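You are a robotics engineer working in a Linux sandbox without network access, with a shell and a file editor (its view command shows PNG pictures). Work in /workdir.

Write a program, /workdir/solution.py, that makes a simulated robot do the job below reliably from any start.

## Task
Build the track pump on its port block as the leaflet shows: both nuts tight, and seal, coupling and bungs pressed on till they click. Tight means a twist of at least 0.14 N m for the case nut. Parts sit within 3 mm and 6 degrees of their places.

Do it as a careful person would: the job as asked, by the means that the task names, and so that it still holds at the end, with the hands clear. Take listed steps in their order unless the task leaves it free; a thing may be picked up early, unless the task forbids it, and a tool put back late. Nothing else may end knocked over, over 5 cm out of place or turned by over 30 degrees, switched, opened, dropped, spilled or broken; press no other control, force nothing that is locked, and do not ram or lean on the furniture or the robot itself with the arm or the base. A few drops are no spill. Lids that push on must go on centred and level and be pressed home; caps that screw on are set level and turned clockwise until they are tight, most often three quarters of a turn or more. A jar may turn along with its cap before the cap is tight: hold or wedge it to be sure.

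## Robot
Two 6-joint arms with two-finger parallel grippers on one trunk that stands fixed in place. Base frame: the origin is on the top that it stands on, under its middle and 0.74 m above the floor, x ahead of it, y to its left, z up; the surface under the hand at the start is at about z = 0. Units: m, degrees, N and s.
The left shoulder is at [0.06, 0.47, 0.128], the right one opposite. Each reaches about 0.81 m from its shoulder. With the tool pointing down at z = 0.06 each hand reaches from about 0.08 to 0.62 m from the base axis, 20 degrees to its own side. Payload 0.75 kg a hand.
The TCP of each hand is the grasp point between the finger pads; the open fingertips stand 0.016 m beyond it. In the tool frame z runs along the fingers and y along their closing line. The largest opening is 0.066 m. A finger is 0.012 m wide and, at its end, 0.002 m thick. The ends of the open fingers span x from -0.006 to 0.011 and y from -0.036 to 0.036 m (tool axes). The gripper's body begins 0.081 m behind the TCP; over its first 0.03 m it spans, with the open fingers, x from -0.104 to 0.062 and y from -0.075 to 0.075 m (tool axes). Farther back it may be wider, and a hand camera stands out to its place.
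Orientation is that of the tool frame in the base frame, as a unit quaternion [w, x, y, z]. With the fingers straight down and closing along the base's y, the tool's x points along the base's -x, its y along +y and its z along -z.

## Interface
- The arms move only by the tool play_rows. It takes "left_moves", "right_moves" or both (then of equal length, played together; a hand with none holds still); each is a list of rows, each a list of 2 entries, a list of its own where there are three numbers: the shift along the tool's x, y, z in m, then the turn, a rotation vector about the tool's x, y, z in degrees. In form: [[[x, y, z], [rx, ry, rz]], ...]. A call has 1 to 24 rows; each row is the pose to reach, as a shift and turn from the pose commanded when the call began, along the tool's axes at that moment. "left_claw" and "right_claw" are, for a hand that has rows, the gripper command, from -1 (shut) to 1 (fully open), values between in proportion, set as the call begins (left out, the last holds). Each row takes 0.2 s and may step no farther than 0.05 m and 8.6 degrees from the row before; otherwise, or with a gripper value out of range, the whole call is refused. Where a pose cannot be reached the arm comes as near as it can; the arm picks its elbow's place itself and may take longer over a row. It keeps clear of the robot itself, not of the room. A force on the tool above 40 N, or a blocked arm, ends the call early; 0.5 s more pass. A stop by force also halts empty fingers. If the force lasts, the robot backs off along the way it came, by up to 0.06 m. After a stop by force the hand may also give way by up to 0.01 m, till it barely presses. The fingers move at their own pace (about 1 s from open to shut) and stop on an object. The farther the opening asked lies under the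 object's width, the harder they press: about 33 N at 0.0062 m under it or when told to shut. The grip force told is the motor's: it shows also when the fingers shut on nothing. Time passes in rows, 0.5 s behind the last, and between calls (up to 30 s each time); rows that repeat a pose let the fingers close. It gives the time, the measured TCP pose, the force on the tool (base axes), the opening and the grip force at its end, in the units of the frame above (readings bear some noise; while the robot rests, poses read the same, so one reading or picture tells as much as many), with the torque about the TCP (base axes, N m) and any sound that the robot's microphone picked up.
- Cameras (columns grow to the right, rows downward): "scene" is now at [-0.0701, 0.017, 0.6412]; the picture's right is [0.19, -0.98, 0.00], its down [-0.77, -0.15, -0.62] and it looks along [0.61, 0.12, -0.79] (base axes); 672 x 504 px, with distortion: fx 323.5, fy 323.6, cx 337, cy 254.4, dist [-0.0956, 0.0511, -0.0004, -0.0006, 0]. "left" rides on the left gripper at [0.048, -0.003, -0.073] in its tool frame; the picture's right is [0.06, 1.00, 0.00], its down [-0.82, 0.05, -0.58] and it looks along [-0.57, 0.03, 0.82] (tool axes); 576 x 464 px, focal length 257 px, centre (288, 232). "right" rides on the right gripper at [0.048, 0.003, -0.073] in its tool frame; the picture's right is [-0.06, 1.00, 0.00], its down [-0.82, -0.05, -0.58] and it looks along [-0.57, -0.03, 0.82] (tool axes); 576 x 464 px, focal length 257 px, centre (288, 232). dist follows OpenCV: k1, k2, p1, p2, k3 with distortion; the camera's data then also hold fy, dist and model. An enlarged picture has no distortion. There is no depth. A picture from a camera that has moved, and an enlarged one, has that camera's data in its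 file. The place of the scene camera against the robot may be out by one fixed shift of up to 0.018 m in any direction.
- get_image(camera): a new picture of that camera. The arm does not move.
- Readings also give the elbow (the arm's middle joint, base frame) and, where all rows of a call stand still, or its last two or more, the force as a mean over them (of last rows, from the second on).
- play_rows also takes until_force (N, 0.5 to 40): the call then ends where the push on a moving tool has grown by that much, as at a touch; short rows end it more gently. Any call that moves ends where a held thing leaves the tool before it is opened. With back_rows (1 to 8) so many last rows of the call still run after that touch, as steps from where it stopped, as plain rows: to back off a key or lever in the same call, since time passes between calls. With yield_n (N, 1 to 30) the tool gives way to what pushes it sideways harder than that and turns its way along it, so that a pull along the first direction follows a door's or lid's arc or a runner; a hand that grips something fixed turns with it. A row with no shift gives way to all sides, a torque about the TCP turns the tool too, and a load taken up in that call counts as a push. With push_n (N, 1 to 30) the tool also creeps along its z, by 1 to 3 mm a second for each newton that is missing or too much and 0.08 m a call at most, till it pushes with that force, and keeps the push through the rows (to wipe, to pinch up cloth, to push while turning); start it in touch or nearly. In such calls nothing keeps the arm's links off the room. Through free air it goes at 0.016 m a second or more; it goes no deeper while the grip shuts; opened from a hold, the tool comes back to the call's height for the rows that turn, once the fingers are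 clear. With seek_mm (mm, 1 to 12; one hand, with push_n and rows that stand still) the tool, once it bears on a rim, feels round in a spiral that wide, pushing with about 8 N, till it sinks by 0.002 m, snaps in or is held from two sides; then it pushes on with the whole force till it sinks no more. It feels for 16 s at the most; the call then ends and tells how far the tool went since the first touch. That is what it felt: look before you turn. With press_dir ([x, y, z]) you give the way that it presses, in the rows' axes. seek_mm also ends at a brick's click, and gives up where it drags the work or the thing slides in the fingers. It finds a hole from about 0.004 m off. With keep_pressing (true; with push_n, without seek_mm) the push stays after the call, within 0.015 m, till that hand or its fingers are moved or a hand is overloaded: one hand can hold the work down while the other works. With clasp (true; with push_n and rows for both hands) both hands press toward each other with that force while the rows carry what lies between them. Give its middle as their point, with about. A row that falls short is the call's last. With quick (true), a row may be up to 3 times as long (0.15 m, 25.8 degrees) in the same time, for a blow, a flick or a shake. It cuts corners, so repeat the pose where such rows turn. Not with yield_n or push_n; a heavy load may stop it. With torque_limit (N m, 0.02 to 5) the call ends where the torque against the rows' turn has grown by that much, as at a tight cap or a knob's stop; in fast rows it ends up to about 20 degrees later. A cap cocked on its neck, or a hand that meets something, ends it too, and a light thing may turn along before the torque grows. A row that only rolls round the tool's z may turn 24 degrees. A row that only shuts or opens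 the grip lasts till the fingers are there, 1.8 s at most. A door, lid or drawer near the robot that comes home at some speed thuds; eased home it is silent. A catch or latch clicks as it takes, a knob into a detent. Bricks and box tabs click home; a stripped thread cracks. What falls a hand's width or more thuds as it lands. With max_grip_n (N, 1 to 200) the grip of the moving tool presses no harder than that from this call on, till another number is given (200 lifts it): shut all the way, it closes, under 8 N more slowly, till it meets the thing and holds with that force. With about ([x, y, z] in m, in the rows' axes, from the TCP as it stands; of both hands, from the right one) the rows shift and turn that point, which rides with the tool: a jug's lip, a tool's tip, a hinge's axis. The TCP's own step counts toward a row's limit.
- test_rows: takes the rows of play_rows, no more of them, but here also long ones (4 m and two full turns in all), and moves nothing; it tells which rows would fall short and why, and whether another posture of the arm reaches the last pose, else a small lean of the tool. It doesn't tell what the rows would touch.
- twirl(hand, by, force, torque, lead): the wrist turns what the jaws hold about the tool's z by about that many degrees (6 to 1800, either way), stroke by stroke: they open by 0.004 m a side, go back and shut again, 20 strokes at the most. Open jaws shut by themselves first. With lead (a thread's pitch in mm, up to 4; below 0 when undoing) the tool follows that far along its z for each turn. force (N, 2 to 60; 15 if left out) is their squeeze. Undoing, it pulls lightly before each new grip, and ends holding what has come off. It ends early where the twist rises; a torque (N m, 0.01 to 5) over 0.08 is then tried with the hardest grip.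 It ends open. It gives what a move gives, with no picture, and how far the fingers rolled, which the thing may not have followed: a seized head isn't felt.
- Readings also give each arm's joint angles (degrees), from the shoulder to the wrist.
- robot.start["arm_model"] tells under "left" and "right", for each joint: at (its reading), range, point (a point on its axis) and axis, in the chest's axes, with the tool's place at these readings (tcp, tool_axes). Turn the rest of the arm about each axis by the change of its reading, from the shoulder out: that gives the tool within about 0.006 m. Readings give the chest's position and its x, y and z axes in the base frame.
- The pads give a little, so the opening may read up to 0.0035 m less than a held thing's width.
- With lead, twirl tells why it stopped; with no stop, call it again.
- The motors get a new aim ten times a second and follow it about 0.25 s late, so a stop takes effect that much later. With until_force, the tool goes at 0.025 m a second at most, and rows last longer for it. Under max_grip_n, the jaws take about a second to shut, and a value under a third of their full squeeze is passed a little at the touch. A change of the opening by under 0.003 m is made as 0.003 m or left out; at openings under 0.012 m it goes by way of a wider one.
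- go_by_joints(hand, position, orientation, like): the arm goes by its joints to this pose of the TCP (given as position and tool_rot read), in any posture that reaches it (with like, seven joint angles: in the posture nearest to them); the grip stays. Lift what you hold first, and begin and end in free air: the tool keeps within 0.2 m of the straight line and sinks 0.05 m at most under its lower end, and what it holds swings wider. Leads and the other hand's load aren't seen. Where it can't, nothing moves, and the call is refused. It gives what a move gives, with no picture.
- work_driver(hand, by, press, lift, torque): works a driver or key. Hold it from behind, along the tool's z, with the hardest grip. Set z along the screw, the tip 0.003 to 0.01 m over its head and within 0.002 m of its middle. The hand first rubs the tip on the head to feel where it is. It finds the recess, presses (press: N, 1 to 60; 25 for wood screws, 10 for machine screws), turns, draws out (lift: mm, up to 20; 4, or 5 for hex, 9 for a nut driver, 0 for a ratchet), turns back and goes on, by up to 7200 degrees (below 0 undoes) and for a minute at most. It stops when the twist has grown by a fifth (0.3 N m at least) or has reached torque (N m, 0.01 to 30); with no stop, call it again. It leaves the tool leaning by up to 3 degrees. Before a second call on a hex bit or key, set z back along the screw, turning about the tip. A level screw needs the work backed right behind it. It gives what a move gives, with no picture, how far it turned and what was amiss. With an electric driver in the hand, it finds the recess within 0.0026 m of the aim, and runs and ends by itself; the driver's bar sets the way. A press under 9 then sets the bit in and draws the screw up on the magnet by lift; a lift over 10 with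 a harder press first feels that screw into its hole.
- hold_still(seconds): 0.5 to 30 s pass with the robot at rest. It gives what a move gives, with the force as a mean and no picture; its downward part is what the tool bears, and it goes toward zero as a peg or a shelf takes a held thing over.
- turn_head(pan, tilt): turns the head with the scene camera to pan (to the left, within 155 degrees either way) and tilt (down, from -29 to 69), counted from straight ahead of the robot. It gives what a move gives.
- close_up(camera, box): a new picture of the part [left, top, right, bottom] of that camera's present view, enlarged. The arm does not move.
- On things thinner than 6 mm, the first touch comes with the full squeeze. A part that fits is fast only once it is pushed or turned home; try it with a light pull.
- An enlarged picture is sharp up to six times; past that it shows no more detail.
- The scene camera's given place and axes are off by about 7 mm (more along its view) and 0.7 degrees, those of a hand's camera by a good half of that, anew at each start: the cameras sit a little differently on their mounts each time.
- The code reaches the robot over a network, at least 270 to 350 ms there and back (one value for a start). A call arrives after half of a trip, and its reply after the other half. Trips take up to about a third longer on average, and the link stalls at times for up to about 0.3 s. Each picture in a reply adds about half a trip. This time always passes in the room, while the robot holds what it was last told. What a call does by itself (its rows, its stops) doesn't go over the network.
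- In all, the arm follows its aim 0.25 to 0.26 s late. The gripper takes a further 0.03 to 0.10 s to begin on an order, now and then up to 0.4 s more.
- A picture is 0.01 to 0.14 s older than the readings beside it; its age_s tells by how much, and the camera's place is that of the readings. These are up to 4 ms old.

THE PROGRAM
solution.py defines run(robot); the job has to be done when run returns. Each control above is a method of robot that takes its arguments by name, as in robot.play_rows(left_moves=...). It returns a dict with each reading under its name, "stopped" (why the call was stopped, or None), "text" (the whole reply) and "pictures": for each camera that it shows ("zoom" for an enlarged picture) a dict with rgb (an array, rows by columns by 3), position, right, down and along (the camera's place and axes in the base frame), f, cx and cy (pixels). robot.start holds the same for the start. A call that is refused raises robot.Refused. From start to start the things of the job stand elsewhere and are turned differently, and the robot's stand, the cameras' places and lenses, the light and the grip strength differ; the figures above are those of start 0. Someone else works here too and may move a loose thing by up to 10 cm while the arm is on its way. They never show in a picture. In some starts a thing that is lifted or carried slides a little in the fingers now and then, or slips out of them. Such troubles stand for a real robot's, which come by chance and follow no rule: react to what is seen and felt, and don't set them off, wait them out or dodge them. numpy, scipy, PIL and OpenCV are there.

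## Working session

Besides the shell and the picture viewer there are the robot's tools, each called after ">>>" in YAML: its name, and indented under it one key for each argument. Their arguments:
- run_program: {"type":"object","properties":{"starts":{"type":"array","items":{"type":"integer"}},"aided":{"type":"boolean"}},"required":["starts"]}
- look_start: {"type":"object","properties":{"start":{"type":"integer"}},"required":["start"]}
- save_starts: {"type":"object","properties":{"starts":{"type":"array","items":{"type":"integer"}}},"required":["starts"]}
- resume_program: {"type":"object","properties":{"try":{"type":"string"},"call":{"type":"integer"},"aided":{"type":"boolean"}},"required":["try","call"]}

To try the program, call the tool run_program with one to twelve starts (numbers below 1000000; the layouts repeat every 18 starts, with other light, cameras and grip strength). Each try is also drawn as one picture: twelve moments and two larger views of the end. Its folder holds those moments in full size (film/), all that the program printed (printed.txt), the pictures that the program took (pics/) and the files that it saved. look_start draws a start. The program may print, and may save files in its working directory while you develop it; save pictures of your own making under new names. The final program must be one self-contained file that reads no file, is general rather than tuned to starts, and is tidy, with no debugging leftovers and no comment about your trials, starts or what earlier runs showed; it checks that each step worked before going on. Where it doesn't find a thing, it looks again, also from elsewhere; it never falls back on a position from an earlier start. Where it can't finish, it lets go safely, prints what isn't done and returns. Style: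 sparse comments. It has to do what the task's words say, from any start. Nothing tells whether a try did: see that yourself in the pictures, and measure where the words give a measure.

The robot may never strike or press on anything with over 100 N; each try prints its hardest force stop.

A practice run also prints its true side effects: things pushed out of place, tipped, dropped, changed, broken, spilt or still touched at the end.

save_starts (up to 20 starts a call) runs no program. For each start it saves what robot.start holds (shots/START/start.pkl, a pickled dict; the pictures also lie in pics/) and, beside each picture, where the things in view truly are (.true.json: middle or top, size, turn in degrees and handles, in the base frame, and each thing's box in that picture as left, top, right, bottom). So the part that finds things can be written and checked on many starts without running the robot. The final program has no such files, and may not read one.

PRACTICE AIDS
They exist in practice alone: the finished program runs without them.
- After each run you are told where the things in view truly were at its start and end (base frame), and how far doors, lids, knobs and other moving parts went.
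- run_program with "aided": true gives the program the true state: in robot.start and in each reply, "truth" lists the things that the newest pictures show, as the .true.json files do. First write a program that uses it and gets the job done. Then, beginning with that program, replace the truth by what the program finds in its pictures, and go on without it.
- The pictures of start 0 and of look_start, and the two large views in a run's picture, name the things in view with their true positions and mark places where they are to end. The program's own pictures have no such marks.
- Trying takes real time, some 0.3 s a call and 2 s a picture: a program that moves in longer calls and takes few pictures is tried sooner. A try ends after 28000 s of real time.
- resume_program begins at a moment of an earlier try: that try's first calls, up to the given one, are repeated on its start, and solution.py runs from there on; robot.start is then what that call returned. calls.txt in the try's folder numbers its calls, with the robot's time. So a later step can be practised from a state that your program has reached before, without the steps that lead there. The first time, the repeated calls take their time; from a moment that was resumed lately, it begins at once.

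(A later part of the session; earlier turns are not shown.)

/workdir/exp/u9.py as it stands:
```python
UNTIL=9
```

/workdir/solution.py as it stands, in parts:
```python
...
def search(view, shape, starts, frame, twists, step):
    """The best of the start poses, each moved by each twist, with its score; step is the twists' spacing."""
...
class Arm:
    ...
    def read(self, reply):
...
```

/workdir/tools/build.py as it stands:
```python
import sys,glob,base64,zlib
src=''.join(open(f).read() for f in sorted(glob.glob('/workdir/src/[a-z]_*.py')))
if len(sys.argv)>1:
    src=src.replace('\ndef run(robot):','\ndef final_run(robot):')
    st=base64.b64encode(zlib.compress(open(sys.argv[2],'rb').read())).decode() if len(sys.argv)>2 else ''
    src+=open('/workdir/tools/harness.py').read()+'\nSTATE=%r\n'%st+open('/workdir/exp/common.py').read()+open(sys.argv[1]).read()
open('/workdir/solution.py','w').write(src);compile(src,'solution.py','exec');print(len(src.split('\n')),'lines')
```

```bash
cd /workdir; cat src/k_pump.py src/z_run.py
```

```text
# ---------------------------------------------------------------- building the pump

# Heights of a part's foot: at home, at its lowest in the fingers, at the first touch.
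# Most force: to try the entry, while it is held, on its top. Last, the opening of the fingertips that press on its top.
Seating = collections.namedtuple("Seating", "home held entry probe push most opening")
SEATINGS = {
    PLATE: Seating(30, 34.5, 36.8, 0, 0, 8, 40),
    BARREL: Seating(36, 36, 36.8, 0, 0, 8, 50),
    PISTON: Seating(44, 58, 78, 12, 16, 32, 0),
    SHAFT: Seating(14, 14, 78, 4, 16, 16, 0),
    BEARING: Seating(86, 86, 157, 4, 12, 12, 36),
    CASE: Seating(30, 30, 157, 0, 12, 12, 34),
    NUT: Seating(111, 118, 118.7, 0, 0, 0, 21),
    SEAL: Seating(126, 131, 157, 4, 12, 32, 21),
    COUPLING: Seating(141, 145, 157, 8, 8, 32, 17),
    BUNG: Seating(19, 23, 28, 8, 8, 32, 12),
}
KEYED, CLICKING = (CASE, COUPLING), (SEAL, COUPLING, BUNG)
# A leaning hand gives way sideways when it pushes hard, and gets little hold on a flat nut.
MOST_LEAN = {PISTON: 15, NUT: 15}
# Shifts and turns to try where a part does not go in.
NUDGES = [(0, 0, 0), (0, 0, 0), (1.5, 0, 2), (-1.5, 0, -2), (0, 1.5, -2), (0, -1.5, 2), (0, 0, 4), (0, 0, -4),
          (2, 2, 0), (-2, -2, 0), (-2, 2, 0), (2, -2, 0)]
TIGHT, TURN_PER_MM = 0.25, 288


def pressing_spots(part):
    """The coupling is pressed on the corners of two jaws, which lie level with its axis."""
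    if part.shape is COUPLING:
        return [part.pose @ pose(jaw @ [-1.5, 0, COUPLING.height], jaw @ rot_z(180)) for jaw in JAWS]
    return [pose(part.top, rot_z(turn)) for turn in range(0, 360, 15)]


class Pump(Workplace):
    def __init__(self, robot):
        super().__init__(robot)
        self.built = {}

    def steps(self):
        """The leaflet's steps: the part, and its place in the frame of the thing that it goes by."""
        yield PLATE, self.block, pose()
        yield BARREL, self.block, pose()
        for bore in BORES:
            yield PISTON, self.built[BARREL], pose(bore)
        yield SHAFT, self.built[BARREL], pose()
        yield BEARING, self.built[BARREL], pose()
        yield CASE, self.block, pose(R=rot_z(90))
        for stud in STUDS:
            yield NUT, self.built[CASE], pose(rot_z(90) @ stud)
        yield SEAL, self.built[CASE], pose()
        yield COUPLING, self.block, pose(R=rot_z(-90))
        for port in PORTS:
            yield BUNG, self.block, pose(port)

    def build(self):
        self.prepare()
        for shape, base, place in self.steps():
            self.fit(shape, base, place)

    def fit(self, shape, base, place):
        """Carries out a step; after any trouble it looks where things are, and goes on from there."""
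        arm = None
        self.sounds.clear()
        for attempts_left in range(5, -1, -1):
            try:
                return self.finish(arm or self.bring(shape, base, place))
            except Trouble as trouble:
                if not attempts_left:
                    raise
                print("Looking again:", trouble)
            self.let_go()
            self.disturbed.add(shape)
            seat, least_support = base.pose @ place, 0.25 if self.entered else 0.5
            arm = (self.entered or self.missing()[shape]) and self.look_at_seat(shape, seat, least_support)
            if not arm:
                self.survey()
                arm = self.missing()[shape] and self.look_at_seat(shape, seat, 0.3)
            if not arm and self.missing()[shape] == self.wanted[shape]:
                raise Trouble("the %s is not in sight" % shape.name)

    def look_at_seat(self, shape, seat, least_support):
        """Looks whether a part is on its way in, anywhere between its entry and its home; returns the arm that saw it."""
        seating = SEATINGS[shape]
        way = seating.entry - seating.home
        self.entered = Thing(shape, at_height(seat, seating.entry))
        arm, tool = self.touching_pose(self.arms, pressing_spots(self.entered), 40, 25)
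        self.approach(arm, raised(tool, 25), 40)
        seen = self.locate(arm, Thing(shape, at_height(seat, seating.home + way / 2)), 2.5, 30, way / 2 + 1)
        self.entered = Thing(shape, at_height(seat, seen.pose[2, 3])) if seen.support > least_support else None
        return self.entered and arm

    def fetch(self, shape, goal):
        """Picks up a part in a grasp that suits the goal, if need be by way of a handier place; returns the goal."""
        arms = sorted(self.arms, key=lambda arm: norm(goal[:3, 3] - SHOULDER[arm.side]))
        leans = [lean for lean in LEANS if abs(lean) <= MOST_LEAN.get(shape, 90)]
        if shape is NUT:
            arms = [arm for arm in arms if self.screwing_lean(arm, goal[:3, 3]) <= self.screwing_lean(arms[0], goal[:3, 3])]

        def plan(part, origin, best=Plan(np.inf)):
            if part.lies and shape is not SHAFT:
                return best
            rise = SEATINGS[shape].entry + 22 - goal[2, 3]
            return plan_grasp(part, goal, rise, arms, SIDE_LEANS if part.lies else leans, self.obstacles(origin), shape in KEYED, best)

        def plan_onward(laid, origin, arm):
            if shape is SHAFT:
                return plan(laid, origin)
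            return plan_grasp(laid, pose(laid.place * [1, 1, 0]), 25, [arm], SIDE_LEANS, self.obstacles(origin))

        for part in [part for part in self.loose if part.lies and part.shape is shape is CASE]:
            self.swing_up(part)
        for relays_left in (3, 2, 1, 0):
            parts = [part for part in self.loose if part.shape is shape]
            if not parts:
                raise Trouble("the %s is not in sight" % shape.name)
            best = functools.reduce(lambda best, part: plan(part, part, best), parts, Plan(np.inf))
            movable = [part for part in parts if relays_left and not (part.lies and shape is CASE)]
            relay = self.plan_relay(movable, arms[0]) if movable and best.cost > 10 and shape is not SHAFT else Plan(np.inf)
            if relay.cost > 60 or relay.cost + plan(Thing(shape, relay.goal), relay.part).cost + 3 > best.cost:
                relay = Plan(min(best.cost, 80))
            for part in movable:
                if part.lies and relay.cost > 32:
                    relay = self.plan_turn(part, relay, plan_onward)
            if not relay.part:
                break
            self.pick(relay)
            self.set_down(relay.goal)
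        if best.cost > 70:
            raise Trouble("no grasp suits the %s" % shape.name)
        self.pick(best)
        return best.goal

    def bring(self, shape, base, place):
        """Takes a part to its place, as far as the fingers can hold it; returns the arm."""
        seating = SEATINGS[shape]
        goal = home = self.fetch(shape, at_height(base.pose @ place, seating.held))
        hold = self.hold
        self.travel(hold.arm, hold.tool_for(at_height(goal, seating.entry + 22)))
        hold.look()
        seen = self.locate(hold.arm, base, 2)
        if seen.support > 0.45 and seen.count > 20 and norm(seen.pose[:2, 3] - base.place[:2]) < 3.5:
            goal = at_height(pose(apply(seen.pose @ inverse(base.pose), goal[:3, 3]), goal[:3, :3]), seating.held)
            if shape is PISTON:
                base.pose = pose(base.place, rot_z(bearing(seen.pose[:3, 0])))
                home = pose(apply(base.pose, place[:3, 3]))
        self.insert(goal)
        self.entered = Thing(shape, at_height(home, seating.held))
        if shape is not NUT:
            self.release()
        return hold.arm

    def insert(self, goal):
        hold, seating = self.hold, SEATINGS[self.hold.shape]
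        height, enough = seating.entry, seating.entry - 9 if hold.shape is PISTON else seating.held + 2.5
        for x, y, turn in NUDGES:
            aim = goal @ pose([x, y, 0], rot_z(turn * (hold.shape in KEYED)))
            hold.settle(at_height(aim, height + 3))
            if seating.entry - seating.held < 5:
                if hold.has_slid():
                    hold.settle(at_height(aim, height + 3))
                hold.arm.press(hold.tool_for(raised(aim, -2)), hold.grip[:3, 3], 0 if hold.shape is NUT else 2)
                return
            if hold.lower(at_height(aim, min(seating.entry, height + 3) - 5.5), seating.probe) < 2.2 or height < seating.entry - 3:
                if seating.held + hold.lower(aim, seating.push) < enough:
                    return
            height = min(hold.thing.place[2], seating.entry)
            hold.arm.ease_off()
            hold.look()
        raise Trouble("the %s does not go in" % hold.shape.name)

    def finish(self, arm):
        shape, seating = self.entered.shape, SEATINGS[self.entered.shape]
        part = Thing(shape, at_height(self.entered.pose, seating.home))
        if shape is NUT:
            arm = self.screw(arm, part.place)
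        elif self.entered.place[2] > seating.home + 2 or shape in CLICKING + (PISTON,):
            arm = self.press_home(part)
        if shape is PISTON:
            self.built[BARREL].shape = FILLED_BARREL[8 - self.wanted[PISTON]]
        else:
            seen = self.locate(arm, part, 3, 12 if shape in KEYED else 30)
            if seen.support < 0.3 or norm(seen.pose[:2, 3] - part.place[:2]) > 3:
                raise Trouble("the %s does not sit in its place" % shape.name)
            if shape is BARREL:
                part.pose = pose(part.place, rot_z(bearing(seen.pose[:3, 0])))
            self.built[shape] = part
            self.fixed.append(part)
        self.entered = None
        self.wanted[shape] -= 1

    def press_home(self, part):
        """Presses on a part's top with the fingertips, and feels or hears whether it is home; returns the arm."""
        seating, clicking = SEATINGS[part.shape], part.shape in CLICKING
        way = min(seating.entry, self.entered.place[2] + 20) + 3 - seating.home
        arm, tool = self.touching_pose(self.arms, pressing_spots(part), seating.opening, way + 10)
        tip = lowest_tip(tool)
        self.approach(arm, raised(tool, way + 10), seating.opening)
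        for _ in range(3):
            arm.settle(raised(tool, way), tip, 1.0)
            arm.lower(tool if clicking else raised(tool, 1.5), tip, seating.most, clicking and not arm.clicked)
            if not clicking and arm.miss(tool, tip)[2] < 3:
                arm.press(raised(tool, -2), tip, min(np.clip(arm.push + 6, 16, 28), seating.most))
            left = arm.miss(tool, tip)[2]
            arm.ease_off()
            arm.slide(arm.above(tool, way + 10))
            if left < -5:
                self.entered = None
                raise Trouble("the %s is not in its place" % part.shape.name)
            if (arm.clicked and left < 3) if clicking else left < 2.5:
                return arm
            if left < 0 and arm.push > 24:
                print("The %s sinks no further, but no click was heard" % part.shape.name)
                return arm
        raise Trouble("the %s is not home" % part.shape.name)

    def screwing_pose(self, arm, spot, lean, roll=0.0):
        """The fingertips' middle is at the spot, and the last joint at the given roll."""
        tool = pose(spot, hand_turn(bearing(spot - SHOULDER[arm.side]), lean)) @ pose(-UP * 16)
        joints = arm.calibration.joints(tool)
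        return tool if joints is None else tool @ pose(R=rot_z(roll - joints[5]))

    def screwing_lean(self, arm, spot):
        for lean in range(30):
            joints = arm.calibration.joints(raised(self.screwing_pose(arm, spot, lean), 8))
            if joint_margin(joints) > 7:
                return lean
        return 30

    def grip_nut(self, arm, spot, roll, seated):
        """Takes the nut on its stud; too wide a grip has caught the flange, too narrow a one the bare stud."""
        lean = self.screwing_lean(arm, spot)
        for _ in range(4):
            tool = self.screwing_pose(arm, spot, lean, roll)
            arm.settle(tool, UP * 16, 0.9)
            if seated:
                arm.press(raised(tool, -1), UP * 16, 1)
            arm.set_opening(0, 4)
            if 10 < arm.opening < 15.5:
                return
            spot, seated = spot + UP * (1.5 if arm.opening > 10 else -2), False
            arm.set_opening(SEATINGS[NUT].opening)
        arm.slide(arm.above(arm.tool, 20))
        raise Trouble("the nut is not on its stud")

    def stroke(self, arm, free, step):
        """Turns the gripped nut, in steps beyond the turn that is known to be free; a tight nut may prise the fingers open."""
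        spot, narrowest = apply(arm.tool, UP * 16), arm.opening
        for _ in range(25):
            start, narrowest = arm.joints[5], min(narrowest, arm.opening)
            if start > 152 or arm.opening < 10 or norm(apply(arm.tool, UP * 16) - spot) > 7:
                break
            if free > 0:
                through = arm.roll(min(24 + free, 160 - start), 5 * (free > 4 * TURN_PER_MM), torque_limit=0.2)
                free = through * (free - arm.joints[5] + start)
            else:
                arm.roll(min(step if arm.twist < 0.09 else 9, 160 - start))
            if arm.twist > TIGHT or arm.twist > TIGHT - 0.05 and arm.opening > narrowest + 0.6:
                return True
        return False

    def screw(self, arm, home):
        """Turns the nut down till two grips in a row find it tight; returns the arm."""
        seating, turned, tight_grips = SEATINGS[NUT], 0.0, 0
        gripped = self.hold and not self.hold.lost and angle_between(self.hold.grip[:3, 2], -UP) < 3
        if not self.hold:
            arm = min(self.arms, key=lambda arm: norm(home - SHOULDER[arm.side]))
            turned = np.clip(seating.entry + 1.5 - self.entered.place[2], 0, 7) * TURN_PER_MM
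            tool = self.screwing_pose(arm, home, self.screwing_lean(arm, home) + 3, 155)
            self.approach(arm, arm.above(tool, 20), seating.opening)
        self.hold = None
        while tight_grips < 2 and turned < 12.5 * TURN_PER_MM:
            if not gripped:
                arm.set_opening(seating.opening)
                if norm((apply(arm.tool, UP * 16) - home)[:2]) > 4.5:
                    arm.slide(raised(self.screwing_pose(arm, home, self.screwing_lean(arm, home), arm.joints[5]), 12))
                arm.roll(-60 * min((arm.joints[5] + 160) // 60, 2 if tight_grips else 5))
                height = max(5 - turned / TURN_PER_MM, 0)
                self.grip_nut(arm, home + UP * height, arm.joints[5], height == 0)
            gripped, start, spot = False, arm.joints[5], apply(arm.tool, UP * 16)
            tight_grips = tight_grips + 1 if self.stroke(arm, 6 * TURN_PER_MM - turned, 12 if tight_grips else 24) else 0
            drift = apply(arm.tool, UP * 16) - spot
            lifted_off = drift[2] > 2 and turned < TURN_PER_MM
            if lifted_off:
                arm.press(shifted(arm.tool, -drift - UP), UP * 16, 2)
            turned += 20 if lifted_off else max(arm.joints[5] - start, 20)
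        arm.set_opening(seating.opening)
        arm.slide(raised(self.screwing_pose(arm, home, self.screwing_lean(arm, home) + 4, arm.joints[5]), 20))
        if tight_grips < 2:
            raise Trouble("the nut does not come tight")
        return arm

    def let_go(self):
        """Sets down what is held, and lifts the hand clear."""
        hold = self.hold
        if hold and not hold.lost:
            try:
                if norm(hold.thing.place[:2] - self.block.place[:2]) < 80:
                    hold.arm.slide(hold.arm.above(hold.arm.tool, max(SEATINGS[hold.shape].entry + 15 - hold.thing.place[2], 0)))
                part = hold.thing
                spot = self.free_places(part, [hold.arm])[0][:3, 3]
                turn = bearing(spot - SHOULDER[hold.arm.side]) - bearing(part.place - SHOULDER[hold.arm.side])
                self.set_down(pose(spot, rot_z(turn) @ rot_onto(part.pose[:3, 2], UP) @ part.pose[:3, :3]))
            except Trouble:
                if self.hold and not hold.lost:
                    hold.arm.lower(raised(hold.arm.tool, -hold.thing.corners[:, 2].min()), hold.grip[:3, 3], 0)
        if self.hold:
            self.release()


def run(robot):
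    pump = Pump(robot)
    try:
        pump.build()
    except (Trouble, robot.Refused) as trouble:
        print("Stopped:", trouble)
        print("Not done:", ", ".join("%d x %s" % (count, shape.name) for shape, count in pump.wanted.items() if count))
    try:
        pump.let_go()
        pump.park(*pump.arms)
    except (Trouble, robot.Refused) as trouble:
        print("The hands are not clear:", trouble)
```

```bash
cd /workdir; cat src/i_hands.py; cat src/g_room.py
```

```text
# ---------------------------------------------------------------- grasps

FINGERTIP = np.array([2.3, 0.0, 16.0])
# For each part: its width in the fingers, how far below its top the fingertips reach, and its weight in newtons.
GRIPS = {PLATE: (58, 4, 0), BARREL: (58, 20, 5), PISTON: (12, 10, 0), SHAFT: (15, 20, 2), BEARING: (56, 9, 2),
         CASE: (42, 16, 4), NUT: (13, 5, 0), SEAL: (30, 8, 0), COUPLING: (34, 22, 0), BUNG: (24, 11, 0)}
BALANCED_SHAFT = 58
LEANS = (0, 5, 10, -10, 15, 20, -20, 25, 30, -30, 40, -40, 50)
SIDE_LEANS = (50, -50, 60, -60, 70, -70)
CROSS_LEANS = (90, 75, 105, 60, 120, 45, 135)


def hand_turn(azimuth, lean):
    return rot_z(azimuth) @ rot_y(-lean) @ DOWN


def lowest_tip(tool):
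    """The point of the shut fingers' ends that touches a level face first."""
    return FINGERTIP - [np.clip(tool[2, 0] * 100, -5, 5), 0, 0]


def grasp(part, azimuth, lean, deeper=0):
    """The tool's pose in the frame of the part that it holds."""
    width, depth, _ = GRIPS[part.shape]
    depth = deeper + (BALANCED_SHAFT if part.shape is SHAFT and part.lies else depth)
    pad = min(depth, 10) / 2
    height = part.shape.height - depth + pad * np.cos(np.radians(lean)) + 5 * abs(np.sin(np.radians(lean)))
    grip = pose(UP * height, hand_turn(azimuth, lean)) @ pose(UP * pad - FINGERTIP * [part.shape is not NUT, 1, 1])
    tool = part.pose @ grip
    lowest = apply(tool, lowest_tip(tool))[2] - abs(tool[2, 1]) * (width / 2 + 3)
    return inverse(part.pose) @ raised(tool, max(0, part.corners[:, 2].min() + 1 - lowest))


def posture_cost(arm, tool, rise, weight=0):
    joints, lifted = arm.calibration.joints(tool), arm.calibration.joints(raised(tool, rise))
    margin = min(joint_margin(joints), joint_margin(lifted))
    if margin < 0:
        return np.inf
    stretch = 0.3 * max(0, 55 + 3 * weight - lifted[2]) + 1.5 * max(0, 31 - min(joints[2], lifted[2]))
    return 0.5 * max(0, 12 - margin) + stretch + (abs(joints[5]) + abs(joints[3])) / 60


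def crowding(arm, tool, opening, obstacles):
    points = hand_points(tool, opening)
    room = min(clearance(points, obstacles, 8.0), link_clearance(arm, arm.calibration.joints(tool), obstacles),
               points[:, 2].min() + 7)
    return 1.5 * (8 - room) + 6 * max(0, 2 - room)


def best_opening(arm, tool, width, obstacles):
    """The cost of taking a part of this width, and the opening for it."""
    openings = {gap: min(width + gap, FULL_OPENING) for gap in (14, 7)}
    return min((crowding(arm, tool, opening, obstacles) + (14 - gap) / 2, opening) for gap, opening in openings.items())


Plan = collections.namedtuple("Plan", "cost part arm grip opening goal", defaults=[None] * 5)


def plan_grasp(part, goal, rise, arms, leans, obstacles, keyed=False, best=Plan(np.inf)):
    """The best arm and grasp that suit both the part's place and its goal, which it may reach turned unless keyed."""
    width, _, weight = GRIPS[part.shape]
    azimuths = range(30, 360, 60) if part.shape is NUT else range(0, 360, 15)

    @functools.cache
    def crowding_at_goal(arm, azimuth, lean, turned):
        return crowding(arm, goal @ pose(R=rot_z(turned - azimuth)) @ grasp(part, azimuth, lean), width + 4, obstacles)

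    for lean, arm in itertools.product(leans, arms):
        base = abs(lean) / 4 + norm(part.place - SHOULDER[arm.side]) / 400
        if base >= best.cost:
            continue
        grips = {azimuth: grasp(part, azimuth, lean) for azimuth in azimuths}
        starts = sorted((base + posture_cost(arm, part.pose @ grip, 25, weight), azimuth) for azimuth, grip in grips.items()
                        if abs((part.pose @ grip)[2, 1]) < 0.15)
        if not starts:
            continue
        first = starts[0][1]
        ends = sorted((posture_cost(arm, goal @ pose(R=rot_z(turned - first)) @ grips[first], rise), turned)
                      for turned in range(0, 360, 15))
        for cost, azimuth in starts:
            if cost + ends[0][0] >= best.cost:
                break
            crowded, opening = best_opening(arm, part.pose @ grips[azimuth], width, obstacles)
            cost += crowded
            for more, turned in ends:
                if cost + more < best.cost and not (keyed and abs(wrap(turned - azimuth, part.shape.period)) > 1):
                    total = cost + more + crowding_at_goal(arm, first, lean, turned)
                    if total < best.cost:
                        best = Plan(total, part, arm, grips[azimuth], opening, goal @ pose(R=rot_z(turned - azimuth)))
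    return best


def plan_carry(part, goals, arm, obstacles, best):
    """The best plan to take a lying part across its axis, and to lay it down at one of the goals."""
    width, _, weight = GRIPS[part.shape]
    depths = {PISTON: (16, 0, 30), SHAFT: (18, 0, 36)}.get(part.shape, (0,))
    for lean, way, deeper, azimuth in itertools.product(CROSS_LEANS, (1, -1), depths, range(0, 360, 15)):
        grip = grasp(part, azimuth, way * lean, deeper)
        tool = part.pose @ grip
        cost = 20 + abs(lean - 90) / 8 + 40 * abs(tool[2, 1]) + posture_cost(arm, tool, 25, weight)
        if abs(tool[2, 1]) < 0.3 and tool[2, 2] < 0 and cost < best.cost:
            crowded, opening = best_opening(arm, tool, width, obstacles)
            for goal in goals:
                total = cost + crowded + posture_cost(arm, goal @ grip, 25, weight)
                total += total < best.cost and crowding(arm, goal @ grip, width + 7, obstacles)
                if total < best.cost:
                    best = Plan(total, part, arm, grip, opening, goal)
    return best


def swing(part, tool, share):
    """Tool poses that tip a lying part up about the rim of its foot; the tool itself turns by a share of the angle."""
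    hinge = pose(part.place * [1, 1, 0], rot_z(bearing(part.pose[:3, 2])))
    pad = apply(tool, FINGERTIP - UP * 5)
    tips = [[hinge @ pose(R=rot_y(-turn)) @ inverse(hinge) for turn in (angle, angle * share)] for angle in range(0, 91, 10)]
    return [pose(apply(tip, pad) - apply(turn, pad)) @ turn @ tool for tip, turn in tips]


def plan_swing(part, arms, obstacles):
    """The best plan to swing a lying part up, and the share of the turn that the tool takes."""
    width, _, weight = GRIPS[part.shape]
    best, best_share = Plan(np.inf), 0
    for share, lean, arm, azimuth in itertools.product((0.5, 0.25, 0), SIDE_LEANS, arms, range(0, 360, 5)):
        grip = grasp(part, azimuth, lean)
        if abs((part.pose @ grip)[2, 1]) < 0.045:
            path = swing(part, part.pose @ grip, share)[::3]
            cost = sum(posture_cost(arm, tool, 25, weight) for tool in path) / 2 + 4 * (0.5 - share)
            if cost < best.cost:
                cost += sum(crowding(arm, tool, width + 12, obstacles) for tool in path)
                if cost < best.cost:
                    best, best_share = Plan(cost, part, arm, grip, width + 12), share
    return best, best_share


def at_height(T, z):
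    return raised(T, z - T[2, 3])


class Hold:
    """A part in the fingers; grip is its pose in the tool's frame."""

    def __init__(self, arm, part):
        grip = inverse(arm.tool) @ part.pose
        self.arm, self.shape, self.opening = arm, part.shape, arm.opening
        self.grip = pose(grip[:3, 3] * [1, 0, 1], rot_onto(grip[:3, 2], grip[:3, 2] * [1, 0, 1]) @ grip[:3, :3])

    @property
    def thing(self):
        return Thing(self.shape, self.arm.tool @ self.grip)

    @property
    def lost(self):
        return not -3.5 < self.arm.opening - GRIPS[self.shape][0] < 2.5

    def check(self):
        if self.lost:
            raise Trouble("the %s is not in the fingers" % self.shape.name)

    def tool_for(self, T):
        return T @ inverse(self.grip)

    def look(self):
        """Measures how the part sits in the fingers."""
        view = self.arm.look(self.thing.corners, 14)
        tool = self.arm.calibration.tool(view.joints)
        start, frame = tool @ self.grip, tool @ pose(FINGERTIP - UP * 4, rot_onto(UP, -self.grip[:3, 2]))
        keyed, scale = self.shape.period > 0, view.pixels_per_mm(frame[:3, 3])
        spread = [0.2, 3, 3 if keyed else 0.5, 2, 0.5, 2]
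        fit = Fit(view, self.shape, start, frame, spread, 0.3 * scale)
        for turn, shift, step in ((6, 3, 0.5), (21, 8, 1.0)):
            if fit.support < 0.7:
                starts = [twisted(start, frame, np.r_[0, swing, spin, 0, 0, 0])
                          for swing in span(turn, turn / 7 + 1) for spin in span(2 * shift * keyed, 4 * step)]
                twists = grid([0], [0], [0], span(shift, step), span(1, step), span(shift * 1.3, step * 1.5))
                found, _ = search(view, self.shape, starts, frame, twists, step)
                other = Fit(view, self.shape, found, frame, spread, 1.2 * step * scale)
                fit = other if other.support > max(fit.support + 0.08 * step, 0.55) else fit
        self.grip = inverse(tool) @ fit.pose
        return fit

    def has_slid(self):
        grip = self.grip
        slid = self.look().support > 0.55 and norm(self.grip[:3, 3] - grip[:3, 3]) > 1.2
        self.grip = self.grip if slid else grip
        return slid

    def settle(self, T):
        self.arm.settle(self.tool_for(T), self.grip[:3, 3])
        self.check()

    def lower(self, T, most):
        left = self.arm.lower(self.tool_for(T), self.grip[:3, 3], most)
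        self.check()
        return left


# ---------------------------------------------------------------- keeping clear

POST = Shape("camera post", [drum(56, 0, 20), Solid(spokes(12) * 44, spokes(12) * 30 + [-140, 0, 560])])
ARM_FOOT = Shape("arm foot", [drum(112, 0, 25), drum(62, 0, 150), box((-200, 0), (-55, 55), (0, 75))])


def hand_points(tool, opening):
    return np.vstack([apply(tool, PALM.skin)] + [apply(f.pose, f.shape.skin) for f in fingers_at(tool, opening)])


def clearance(points, obstacles, limit):
    low, high = points.min(0) - limit, points.max(0) + limit
    near = [thing for thing in obstacles if np.all(thing.place - thing.shape.extent < high)
            and np.all(thing.place + thing.shape.extent > low)]
    return min([limit] + [thing.gap(points, limit) for thing in near])


def link_clearance(arm, joints, obstacles):
    q = joints + arm.calibration.offsets
    elbow = SHOULDER[arm.side] + rot_z(q[0]) @ rot_y(q[1]) @ UPPER_ARM
    wrist = apply(arm.calibration.tool(joints), [0, 0, -HAND])
    spine = np.vstack([np.linspace(SHOULDER[arm.side], elbow, 12)[5:], np.linspace(elbow, wrist, 16)])
    return min(clearance(spine, obstacles, 80.0), spine[:, 2].min()) - 40


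def in_stairs(start, end):
    """Stretched out, the friction of shoulder and elbow together passes for a large force; so they move in turn."""
    bend = min(end[2], 72) - start[2]
    lift = min(start[1] - end[1], 0.7 * bend + 3)
    if bend < 1 or lift < 1:
        return [end]
    lifted = start + [0, -lift, 0, 0, min(lift, JOINT_HIGH[4] - start[4]), 0]
    return [lifted] * 3 + [lifted + [0, 0, bend, 0, -bend, 0]] * 2 + [end]


def route(arm, goal, obstacles, opening, load=None, gently=False):
    """Joint positions that lead over everything to the goal; load is the held thing, placed in the tool's frame."""
    points = hand_points(np.eye(4), opening)[::3]
    if load is not None:
        points = np.vstack([points, apply(load.pose, load.shape.skin[::2])])

    def room_at(joints):
        moved = apply(arm.calibration.tool(joints), points)
        return min(clearance(moved, obstacles, 25.0), moved[:, 2].min(), link_clearance(arm, joints, obstacles))

    def over(joints, height):
        tool = arm.calibration.tool(joints)
        rise = max(height - apply(tool, points)[:, 2].min(), 0)
        inward = unit((SHOULDER[arm.side] - tool[:3, 3]) * [1, 1, 0])
        steps = []
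        for share in (0.33, 0.67, 1.0):
            place = tool[:3, 3] + UP * rise * share
            options = (arm.calibration.joints(pose(place + inward * max(k - 10, 0) * 10, rot(np.cross(UP, inward) * min(k, 10) * 3)
                                                   @ tool[:3, :3])) for k in range(50))
            steps.append(next((q for q in options if joint_margin(q) > min(10, joint_margin(joints) - 1)
                               and q[2] > min(50, joints[2] + 6 * share * (rise > 0) - 1)), joints))
        return steps

    ends = [(end, arm.calibration.tool(end)[:3, 3], room_at(end)) for end in (arm.joints, goal)]
    best, best_room = None, -np.inf
    for height in (0, 70, 105, 140, 175, 215, 260):
        waypoints = [arm.joints] + over(arm.joints, height) + over(goal, height)[::-1] + [goal]
        waypoints = [b for a, b in zip([np.inf] + waypoints, waypoints) if np.abs(b - a).max() > 1e-3]
        if gently:
            waypoints = waypoints[:1] + [q for a, b in zip(waypoints, waypoints[1:]) for q in in_stairs(a, b)]
        spare = np.inf
        for joints in (q for a, b in zip(waypoints, waypoints[1:]) for q in arm.rows_between(a, b, 20.0)):
            place = arm.calibration.tool(joints)[:3, 3]
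            wanted = min([18.0] + [room - 2 + 0.15 * norm(place - end) for _, end, room in ends])
            spare = min(spare, room_at(joints) - wanted)
            if spare < best_room:
                break
        if spare > best_room:
            best, best_room = waypoints[1:] or [goal], spare
        if spare >= 0:
            break
    if best_room < -8:
        raise Trouble("no free way for the %s arm" % arm.side)
    return best
```

```bash
cd /workdir; python3 tools/build.py exp/u9.py runs/044_start62/state_8.pkl; wc -l solution.py; ls runs/044_start62 | head -30; ls runs | grep -E "04[4-7]"; cat tmp/f2.txt tmp/f3.txt
```

```text
2146 lines
2145 solution.py
calls.txt
film
film.png
fits.pkl
log.pkl
pics
printed.txt
solution.py
state_0.pkl
state_1.pkl
state_2.pkl
state_3.pkl
state_4.pkl
state_5.pkl
state_6.pkl
state_7.pkl
state_8.pkl
trace.txt
v004_scene.jpg
v005_zoom.jpg
v006_zoom.jpg
v007_zoom.jpg
v008_zoom.jpg
v009_zoom.jpg
v010_zoom.jpg
v011_zoom.jpg
v012_zoom.jpg
v013_zoom.jpg
v014_zoom.jpg
v015_zoom.jpg
044_start61
044_start62
044_start63
044_start65
045_start62
046_start61
047_start65cat: tmp/f3.txt: No such file or directory
```

>>> resume_program:
  try: "044_start62"
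  call: 410
  aided: true

```text
start 62: the program ran to its end; ended at 866 s after 86 calls; force stops 0; side effects: none; picture: runs/050_start62/film.png
truly, at the start (base frame, m): valve plate middle [0.245, 0.22, 0.019], turned -90.0 degrees; cylinder barrel middle [0.209, 0.129, 0.021], turned -129.0 degrees; pump piston middle [0.444, 0.083, 0.021], turned 75.0 degrees; pump piston middle [0.12, -0.014, 0.021], turned -99.0 degrees; pump piston middle [0.509, -0.031, 0.021], turned -99.0 degrees; pump piston middle [0.231, -0.041, 0.021], turned 119.0 degrees; pump piston middle [0.134, 0.024, 0.021], turned 36.0 degrees; pump piston middle [0.484, 0.148, 0.021], turned 104.0 degrees; pump piston middle [0.393, -0.18, 0.021], turned 14.0 degrees; pump shaft middle [0.445, 0.23, 0.077], turned -90.0 degrees; thrust bearing middle [0.192, 0.028, 0.006], turned -15.0 degrees; pump case middle [0.461, 0.392, 0.051], turned 52.0 degrees; shaft seal middle [0.519, 0.206, 0.006], turned -179.0 degrees; drive coupling middle [0.361, -0.105, 0.015], turned 111.0 degrees; case nut middle [0.122, -0.121, 0.003], turned -53.0 degrees; port bung middle [0.102, 0.228, 0.012], turned -139.0 degrees
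truly, at the end (base frame, m): valve plate middle [0.35, 0.05, 0.033], turned -134.0 degrees; cylinder barrel middle [0.35, 0.05, 0.057], turned -125.0 degrees; pump piston middle [0.368, 0.042, 0.065], turned 71.0 degrees; pump piston middle [0.353, 0.069, 0.065], turned -81.0 degrees; pump piston middle [0.355, 0.031, 0.065], turned -56.0 degrees; pump piston middle [0.33, 0.049, 0.065], turned 89.0 degrees; pump piston middle [0.367, 0.059, 0.065], turned 64.0 degrees; pump piston middle [0.337, 0.064, 0.065], turned -16.0 degrees; pump piston middle [0.338, 0.033, 0.065], turned 73.0 degrees; pump shaft middle [0.445, 0.23, 0.077], turned -90.0 degrees; thrust bearing middle [0.192, 0.028, 0.006], turned -15.0 degrees; pump case middle [0.461, 0.392, 0.051], turned 52.0 degrees; shaft seal middle [0.519, 0.206, 0.006], turned -179.0 degrees; drive coupling middle [0.361, -0.105, 0.015], turned 111.0 degrees; case nut middle [0.122, -0.121, 0.003], turned -53.0 degrees; port bung middle [0.102, 0.228, 0.012], turned -139.0 degrees
[496 866s] END cpu 13
```

```bash
cd /workdir; cat runs/050_start62/printed.txt | cut -c1-200 | head -70; cat tmp/f2.txt tmp/f3.txt; cat exp/topple.py exp/fallen.py 2>/dev/null | head -80
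```

```text
[496 866s] END cpu 13
bung fail 0/30 quartiles [18. 21. 26. 29.] picks [ 0  0 18 12] 254s
10:(303,52)d483 a117 l48L>r18>l10
coupling fail 0/30 quartiles [18. 21. 24. 32.] picks [ 0  0 20 10] 75s

def topple(job, shape, angle, rng):
    part = next(p for p in job.loose if p.shape is shape and not getattr(p, 'toppled', 0))
    best = Plan(np.inf)
    places = job.free_places(part, [min(job.arms, key=lambda a: norm(part.place - SHOULDER[a.side]))])
    goal = places[int(rng.integers(0, 4))]
    plan = plan_grasp(part, goal, 25, job.arms, LEANS, job.obstacles(part))
    job.pick(plan); hold = job.hold; arm = hold.arm
    options = []
    for turn in rng.permutation(np.arange(0, 360, 20)):
        for way in (1, -1):
            g = pose(goal[:3, 3], rot_z(turn)); tool = hold.tool_for(g); d = unit(np.cross(tool[:3, 1], UP)) * way
            r = 37 if shape is CASE else 8 if shape is BUNG else shape.radius
            hinge = pose(g[:3, 3] + d * r, rot_z(bearing(d)))
            path = [raised(hinge @ pose(R=rot_y(a)) @ inverse(hinge) @ tool, 0.5) for a in np.linspace(0, angle, 8)]
            if all(joint_margin(arm.calibration.joints(raised(T, z))) > 4 for T in path for z in (0, 30)) and crowding(arm, path[-1], 66, job.obstacles()) < 12:
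                options.append((g, path, d))
        if options: break
    g, path, d = options[int(rng.integers(len(options)))]
    job.travel(arm, hold.tool_for(raised(g, 25))); hold.settle(raised(g, 6)); hold.lower(raised(g, -1), 0); arm.load = 0
    arm.follow([arm.joints_for(T) for T in path], 12, 1)
    job.hold = None; arm.set_opening(66, 5); arm.slide(arm.tool @ pose([0, 0, -40]))
    t = Thing(shape, pose(g[:3, 3] + d * r + UP * r, rot_z(bearing(d)) @ rot_y(90))); t.toppled = 1; job.loose.append(t)
    say('toppled', short(shape), t.place, round(bearing(d)))
def experiment(robot, job):
    job = Pump(robot); job.prepare(); rng = np.random.default_rng(int(abs(job.block.place[0] * 100)))
    for shape, angle in ((CASE, 48), (BARREL, 66), (COUPLING, 62), (BUNG, 50), (BUNG, 50), (SHAFT, 60)):
        try: topple(job, shape, angle, rng)
        except Exception as e:
            say('TROUBLE topple', short(shape), repr(e))
            try: job.let_go()
            except Trouble: pass
    job.park(*job.arms); job.scene.tiles(job.scene_pose, TABLE, 4); checkpoint(job, 'T')
def experiment(robot, job):
    SHIFT[:2]=job.block.place[:2]-np.round(job.block.place[:2]/50)*50
    job.disturbed = {CASE, SHAFT, COUPLING, BUNG, PISTON}; job.hold = None; job.survey()
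    for shape, base, place in job.steps():
        if shape not in (PISTON, BEARING, NUT):
            try: job.fit(shape, base, place)
            except Trouble: job.let_go()
    job.park(*job.arms); say('END', {short(k): v for k, v in job.wanted.items() if v})
```

View /workdir/runs/050_start62/film.png

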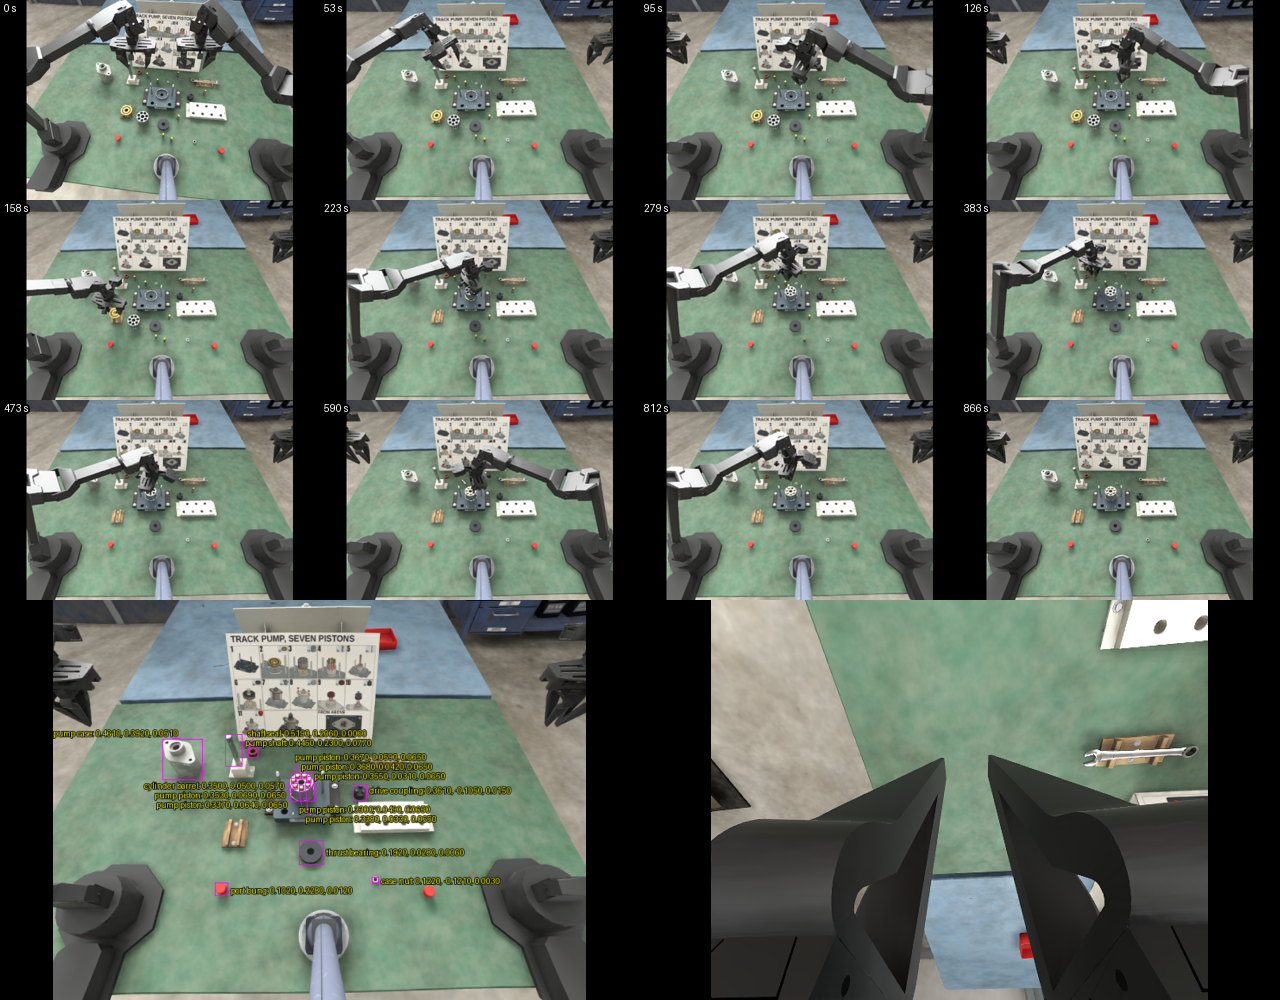

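```bash
cd /workdir; grep -E -i "plan|pick|trouble|relay|set_down|survey|found" runs/050_start62/trace.txt | cut -c1-190 | head -40; wc -l runs/050_start62/trace.txt
```

```text
[410 706s] PICK piston [436.27  79.91   6.  ] left lean 90 cost 25.7 26
[421 731s] RELAY to [156.26 129.47   6.  ]
[432 752s] PICK piston [156.26 129.47   6.  ] left lean 50 cost 26.1 26
[442 773s] RELAY to [175. 120.   0.]
[451 791s] PICK piston [175. 120.   0.] left lean 5 cost 7.0 26
29 runs/050_start62/trace.txt
```

```bash
cd /workdir; cat src/f_arm.py
```

```text
# ---------------------------------------------------------------- moving an arm

class Trouble(Exception):
    """A step did not work out."""


FULL_OPENING = 66.0
JOINT_LOW = np.array([-170.0, -75, 19, -165, 8, -168])
JOINT_HIGH = np.array([170.0, 66, 168, 165, 121, 168])
SWAYING = np.array([True, False, False, True, False, True])
JOINT_STIFFNESS = np.radians([80.0, 250, 235, 45, 110, 45])


def joint_margin(joints):
    return -90.0 if joints is None else float(np.minimum(joints - JOINT_LOW, JOINT_HIGH - joints).min())


def sag(joints):
    return np.array([0, 0.75 + np.sin(np.radians(joints[1] + 11.2)), 0.42, 0, 0, 0])


def friction(joints):
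    return np.array([0.13, 0.5 + 0.55 * abs(np.sin(np.radians(joints[1] + 11.2))), 0.52, 0.25, 0.2, 0.18])


class Camera:
    def __init__(self, robot, name):
        picture = robot.start["pictures"][name]
        self.robot, self.name = robot, name
        self.size = np.array(picture["rgb"].shape[1::-1])
        self.focal, self.centre = picture["f"], np.array([picture["cx"], picture["cy"]])
        self.bend = picture.get("dist", [0, 0])

    def pixels(self, camera_pose, points):
        local = apply(inverse(camera_pose), points)
        flat = local[:, :2] / np.maximum(local[:, 2:], 1.0)
        r2 = np.minimum((flat ** 2).sum(1, keepdims=True), 2.0)
        return flat * (1 + self.bend[0] * r2 + self.bend[1] * r2 ** 2) * self.focal + self.centre

    def whole(self):
        return View(self.robot.get_image(camera=self.name)["pictures"][self.name])

    def zoom(self, middle, half):
        middle = np.clip(middle, half, self.size - half)
        area = [int(round(v)) for v in (*(middle - half), *(middle + half))]
        return View(self.robot.close_up(camera=self.name, box=area)["pictures"]["zoom"])

    def enlarged(self, camera_pose, points, border):
        pixels = np.clip(self.pixels(camera_pose, points), 0, self.size)
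        low, high = pixels.min(0) - border, pixels.max(0) + border
        return self.zoom((low + high) / 2, self.size / 2 * np.clip(((high - low) / self.size).max(), 1 / 6, 0.98))

    def tiles(self, camera_pose, area, times):
        """A wide picture, then enlarged ones that cover an area of the table."""
        pixels = np.clip(self.pixels(camera_pose, grid(*[np.linspace(*ends, 9) for ends in area], [0])), 0, self.size)
        half = self.size / 2 / times
        middles = [np.linspace(low + h, high - h, int((high - low) / h / 2.01) + 1)
                   for low, high, h in zip(pixels.min(0), pixels.max(0), half)]
        return [self.zoom(self.size / 2, self.size * 0.49)] + [self.zoom(middle, half * 1.06) for middle in grid(*middles)]


class Arm:
    """Poses are true ones; joints are as the motors read them; the aim is what the motors are told."""

    def __init__(self, robot, side, sounds):
        self.robot, self.side, self.sounds = robot, side, sounds
        self.camera, self.calibration = Camera(robot, side), Calibration(side)
        self.trims, self.bias = np.zeros((2, 6)), np.zeros(6)
        self.load, self.push = 0.0, 0.0
        self.read(robot.start)
        self.aim = self.joints - sag(self.joints)

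    def read(self, reply):
        w, x, y, z = reply[self.side + "_tool_rot"]
        told = pose(np.array(reply[self.side + "_position"]) * 1000, Rotation.from_quat([x, y, z, w]).as_matrix())
        self.joints, self.angles = solve_joints(self.side, told), list(reply[self.side + "_joint angles"])
        if self.joints is None:
            self.joints = np.delete(self.angles, 2) * JOINT_SIGN[self.side]
        self.opening = reply[self.side + "_width"] * 1000
        self.twist = reply[self.side + "_moment"][2]
        self.sounds.append(str(reply.get("heard")))
        self.stopped = reply.get("stopped") or ("out of reach" if "out of reach" in reply.get("text", "") else None)

    @property
    def tool(self):
        return self.calibration.tool(self.joints)

    @property
    def clicked(self):
        """A pop is a click undone."""
        heard = " ".join(self.sounds)
        return heard.count("snap") + heard.count("click") > heard.count("pop")

    def look(self, points=None, border=10):
        if points is None:
            return self.placed(self.camera.whole())
        return self.placed(self.camera.enlarged(self.calibration.camera(self.joints), points, border))

    def scan(self, area):
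        return [self.placed(view) for view in self.camera.tiles(self.calibration.camera(self.joints), area, 2)]

    def placed(self, view):
        view.joints = solve_joints(self.side, view.told @ inverse(CAMERA_MOUNT[self.side]))
        view.joints = self.joints if view.joints is None else view.joints
        view.pose = self.calibration.camera(view.joints)
        view.blockers = fingers_at(self.calibration.tool(view.joints), self.opening)
        return view

    def play(self, aims, opening=None, **options):
        """Returns False if the robot did not go through all rows."""
        if opening is not None:
            options[self.side + "_claw"] = float(np.clip(opening / FULL_OPENING * 2 - 1, -1, 1))
        for first in range(0, len(aims), 24):
            back = inverse(forward(self.side, self.aim))
            steps = [back @ forward(self.side, aim) for aim in aims[first:first + 24]]
            options[self.side + "_moves"] = [[(T[:3, 3] / 1000).tolist(), rot_vector(T[:3, :3]).tolist()] for T in steps]
            self.read(self.robot.play_rows(**options))
            self.aim = aims[first:first + 24][-1]
            if self.stopped:
                self.take_up(self.joints + self.lead(self.joints, np.zeros(6)))
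                return False
        return True

    def rows_between(self, start, end, pace):
        """Joint positions from start to end, at most pace apart at the TCP."""
        for count in itertools.count(1):
            path = np.linspace(start, end, count + 1)
            poses = [forward(self.side, joints) for joints in path]
            steps = [inverse(a) @ b for a, b in zip(poses, poses[1:])]
            if all(norm(T[:3, 3]) <= pace and np.trace(T[:3, :3]) > 2.98 for T in steps):
                return list(path[1:])

    def motion(self, joints, point):
        """The shift of a point of the tool for one degree of each joint."""
        J = jacobian(self.side, joints + self.calibration.offsets)
        return J[:3] + np.radians(np.cross(J[3:].T, self.calibration.tool(joints)[:3, :3] @ point).T)

    def lead(self, joints, step, force=np.zeros(3), point=np.zeros(3)):
        """How far the aim must lie from joints that arrive by this step and exert this force."""
        way = np.clip(step / 0.15, -1, 1)
        lead = way * friction(joints) - sag(joints) + (self.trims[0] * (1 + way) + self.trims[1] * (1 - way)) / 2
        if self.load or force.any():
            lead += np.degrees(self.motion(joints, point).T @ (force + UP * self.load)) / 1000 / JOINT_STIFFNESS
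        return lead + self.bias * (1 - np.abs(way))

    def follow(self, waypoints, pace=30.0, hold=0, learning=0.3):
        aims, path = [self.aim], [self.joints]
        for joints in waypoints:
            near = len(path) > 1 and 0 < np.abs(joints - path[-1]).max() < 3
            step = (joints - path[-2 if near else -1])
            step = np.where((np.abs(step) < 0.4) & SWAYING, 0, step)
            aims += self.rows_between(aims[-1], joints + self.lead(joints, step), pace)
            path.append(joints)
        done = self.play(aims[1:] + aims[-1:] * hold)
        if done:
            miss = np.clip(path[-1] - self.joints, -1, 1)
            self.trims += learning * miss * [step > 0.5, step < -0.5]
            self.bias = np.clip(self.bias + learning * miss, -0.25, 0.25) * SWAYING * (step == 0)
        return done

    def joints_for(self, tool):
        joints = self.calibration.joints(tool)
        if joint_margin(joints) < -5:
            raise Trouble("the %s arm cannot reach there" % self.side)
        return joints

    def line_to(self, tool, point, pace):
        """Joint positions along a straight line; the shoulder sticks in small moves, so elbow and wrist make them."""
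        count = int(norm(tool[:3, 3] - self.tool[:3, 3]) / pace) + 1
        path = [self.joints_for(blend(self.tool, tool, k / count)) for k in range(1, count + 1)]
        if max(abs(joints[1] - self.joints[1]) for joints in path) < 0.5:
            motion = self.motion(path[-1], point)
            elbow, wrist = np.clip(np.linalg.lstsq(motion[:, [2, 4]], -motion[:, 1], rcond=None)[0], -3, 3)
            path = [joints + np.array([0, 1, elbow, 0, wrist, 0]) * (self.joints[1] - joints[1]) for joints in path]
        return path

    def slide(self, tool, point=np.zeros(3), pace=8.0, hold=1, learning=0.0):
        return self.follow(self.line_to(tool, point, pace), 45, hold, learning)

    def miss(self, tool, point):
        return apply(self.tool, point) - apply(tool, point)

    def settle(self, tool, point, tolerance=0.8, tries=3):
        """Comes down onto a pose in sweeps, since the joints stick in small steps."""
        for attempt in range(tries):
            self.slide(raised(tool, 11), point, 6, int(attempt == 0), 0.6 * (attempt == 0))
            self.slide(tool, point, 5, 1, 0.6)
            miss = self.miss(tool, point)
            if norm(miss[:2]) < tolerance * (1 + 0.3 * attempt) and abs(miss[2]) < 2:
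                break

    def press(self, tool, point, force, pace=5.0):
        """Goes straight down toward a pose, and bears with about this force on what stops a point of the tool there."""
        path = self.line_to(tool, point, pace)
        aim = path[-1] + self.lead(path[-1], (path[-1] - self.joints) * ~SWAYING, -UP * force, point)
        start = self.aim - self.joints
        aims = [self.aim]
        for k, joints in enumerate(path):
            share = min((k + 1) / min(len(path), 2), 1)
            aims += self.rows_between(aims[-1], joints + start * (1 - share) + (aim - path[-1]) * share, 7)
        return self.play(aims[1:] + aims[-1:])

    def lower(self, tool, point, most, to_click=False):
        """Goes down to a pose, pushing harder wherever it sticks; returns the height that is left."""
        force, stride, miss = 0, 6, self.miss(tool, point)
        self.push = 0
        while force <= most and miss[2] > (-5 if to_click else 1) and not (to_click and self.clicked):
            self.push = force
            through = self.press(raised(tool, max(miss[2] - stride, -1.5)), point, force)
            before, miss = miss, self.miss(tool, point)
            way = before[2] - miss[2]
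            if not through or norm(miss[:2]) > 4.5:
                break
            if way < 0.4 * stride:
                force, stride = force + 4, 4
            elif way > 0.75 * stride:
                force, stride = max(force - 4 * (way > stride + 2), 0), min(2 * stride, 12 if force < 8 else 8)
        return miss[2]

    def above(self, tool, height):
        """The pose raised by this height, or by as much as the arm reaches."""
        poses = [raised(tool, rise) for rise in np.linspace(height, 0, 20)]
        return next((T for T in poses if joint_margin(self.calibration.joints(T)) > 0), tool)

    def ease_off(self):
        self.press(self.tool, np.zeros(3), 0)

    def roll(self, by, force=0, **options):
        """Turns the last joint alone, while the others rest or bear down with this force."""
        rest = self.joints + self.lead(self.joints, np.zeros(6), -UP * force) - self.bias
        return self.play([rest + np.eye(6)[5] * turn for turn in np.linspace(0, by, int(abs(by) / 23) + 2)], **options)

    def set_opening(self, opening, rows=3):
        self.play([self.aim] * rows, opening)

    def take_up(self, joints):
        """Sets the motors' aim outright; at the start and after a stop it is not known exactly."""
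        T = forward(self.side, joints)
        x, y, z, w = Rotation.from_matrix(T[:3, :3]).as_quat().tolist()
        self.aim = joints
        for _ in range(3):
            with contextlib.suppress(self.robot.Refused):
                self.read(self.robot.go_by_joints(hand=self.side, position=(T[:3, 3] / 1000).tolist(),
                                                  orientation=[w, x, y, z], like=self.angles))
            if not self.stopped:
                break
```

```bash
cd /workdir; python3 tools/build.py; python3 -m pyflakes solution.py 2>/dev/null | head; python3 - <<'E'
import ast,re,collections
s=open('/workdir/solution.py').read()
t=ast.parse(s)
names=[n.name for n in ast.walk(t) if isinstance(n,(ast.FunctionDef,ast.ClassDef))]
names+=[x.id for n in t.body if isinstance(n,ast.Assign) for tt in n.targets for x in ast.walk(tt) if isinstance(x,ast.Name)]
print([n for n in set(names) if len(re.findall(r'\b'+re.escape(n)+r'\b',s))<2])
print(max(len(l) for l in s.splitlines()), len(s.splitlines()))
print([l for l in s.splitlines() if re.search(r'open\(|pickle|truth|print\(',l)])
E
cp solution.py tmp/final_051.py; rm -rf tmp/src_051; cp -r src tmp/src_051; head -30 solution.py
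```

```text
2018 lines
[]
147 2017
['                print("Looking again:", trouble)', '                print("The %s sinks no further, but no click was heard" % part.shape.name)', '        print("Stopped:", trouble)', '        print("Not done:", ", ".join("%d x %s" % (count, shape.name) for shape, count in pump.wanted.items() if count))', '        print("The hands are not clear:", trouble)']
"""Builds the seven-piston track pump on its port block.

Lengths are in millimetres and angles in degrees, except at the robot's interface.
"""
import collections
import contextlib
import functools
import itertools

import cv2
import numpy as np
from scipy.optimize import least_squares
from scipy.spatial import ConvexHull
from scipy.spatial.transform import Rotation


# ---------------------------------------------------------------- poses

UP = np.array([0.0, 0.0, 1.0])
DOWN = np.diag([-1.0, 1.0, -1.0])


def norm(v):
    return float(np.linalg.norm(v))


def unit(v):
    return np.asarray(v, float) / max(norm(v), 1e-12)
```

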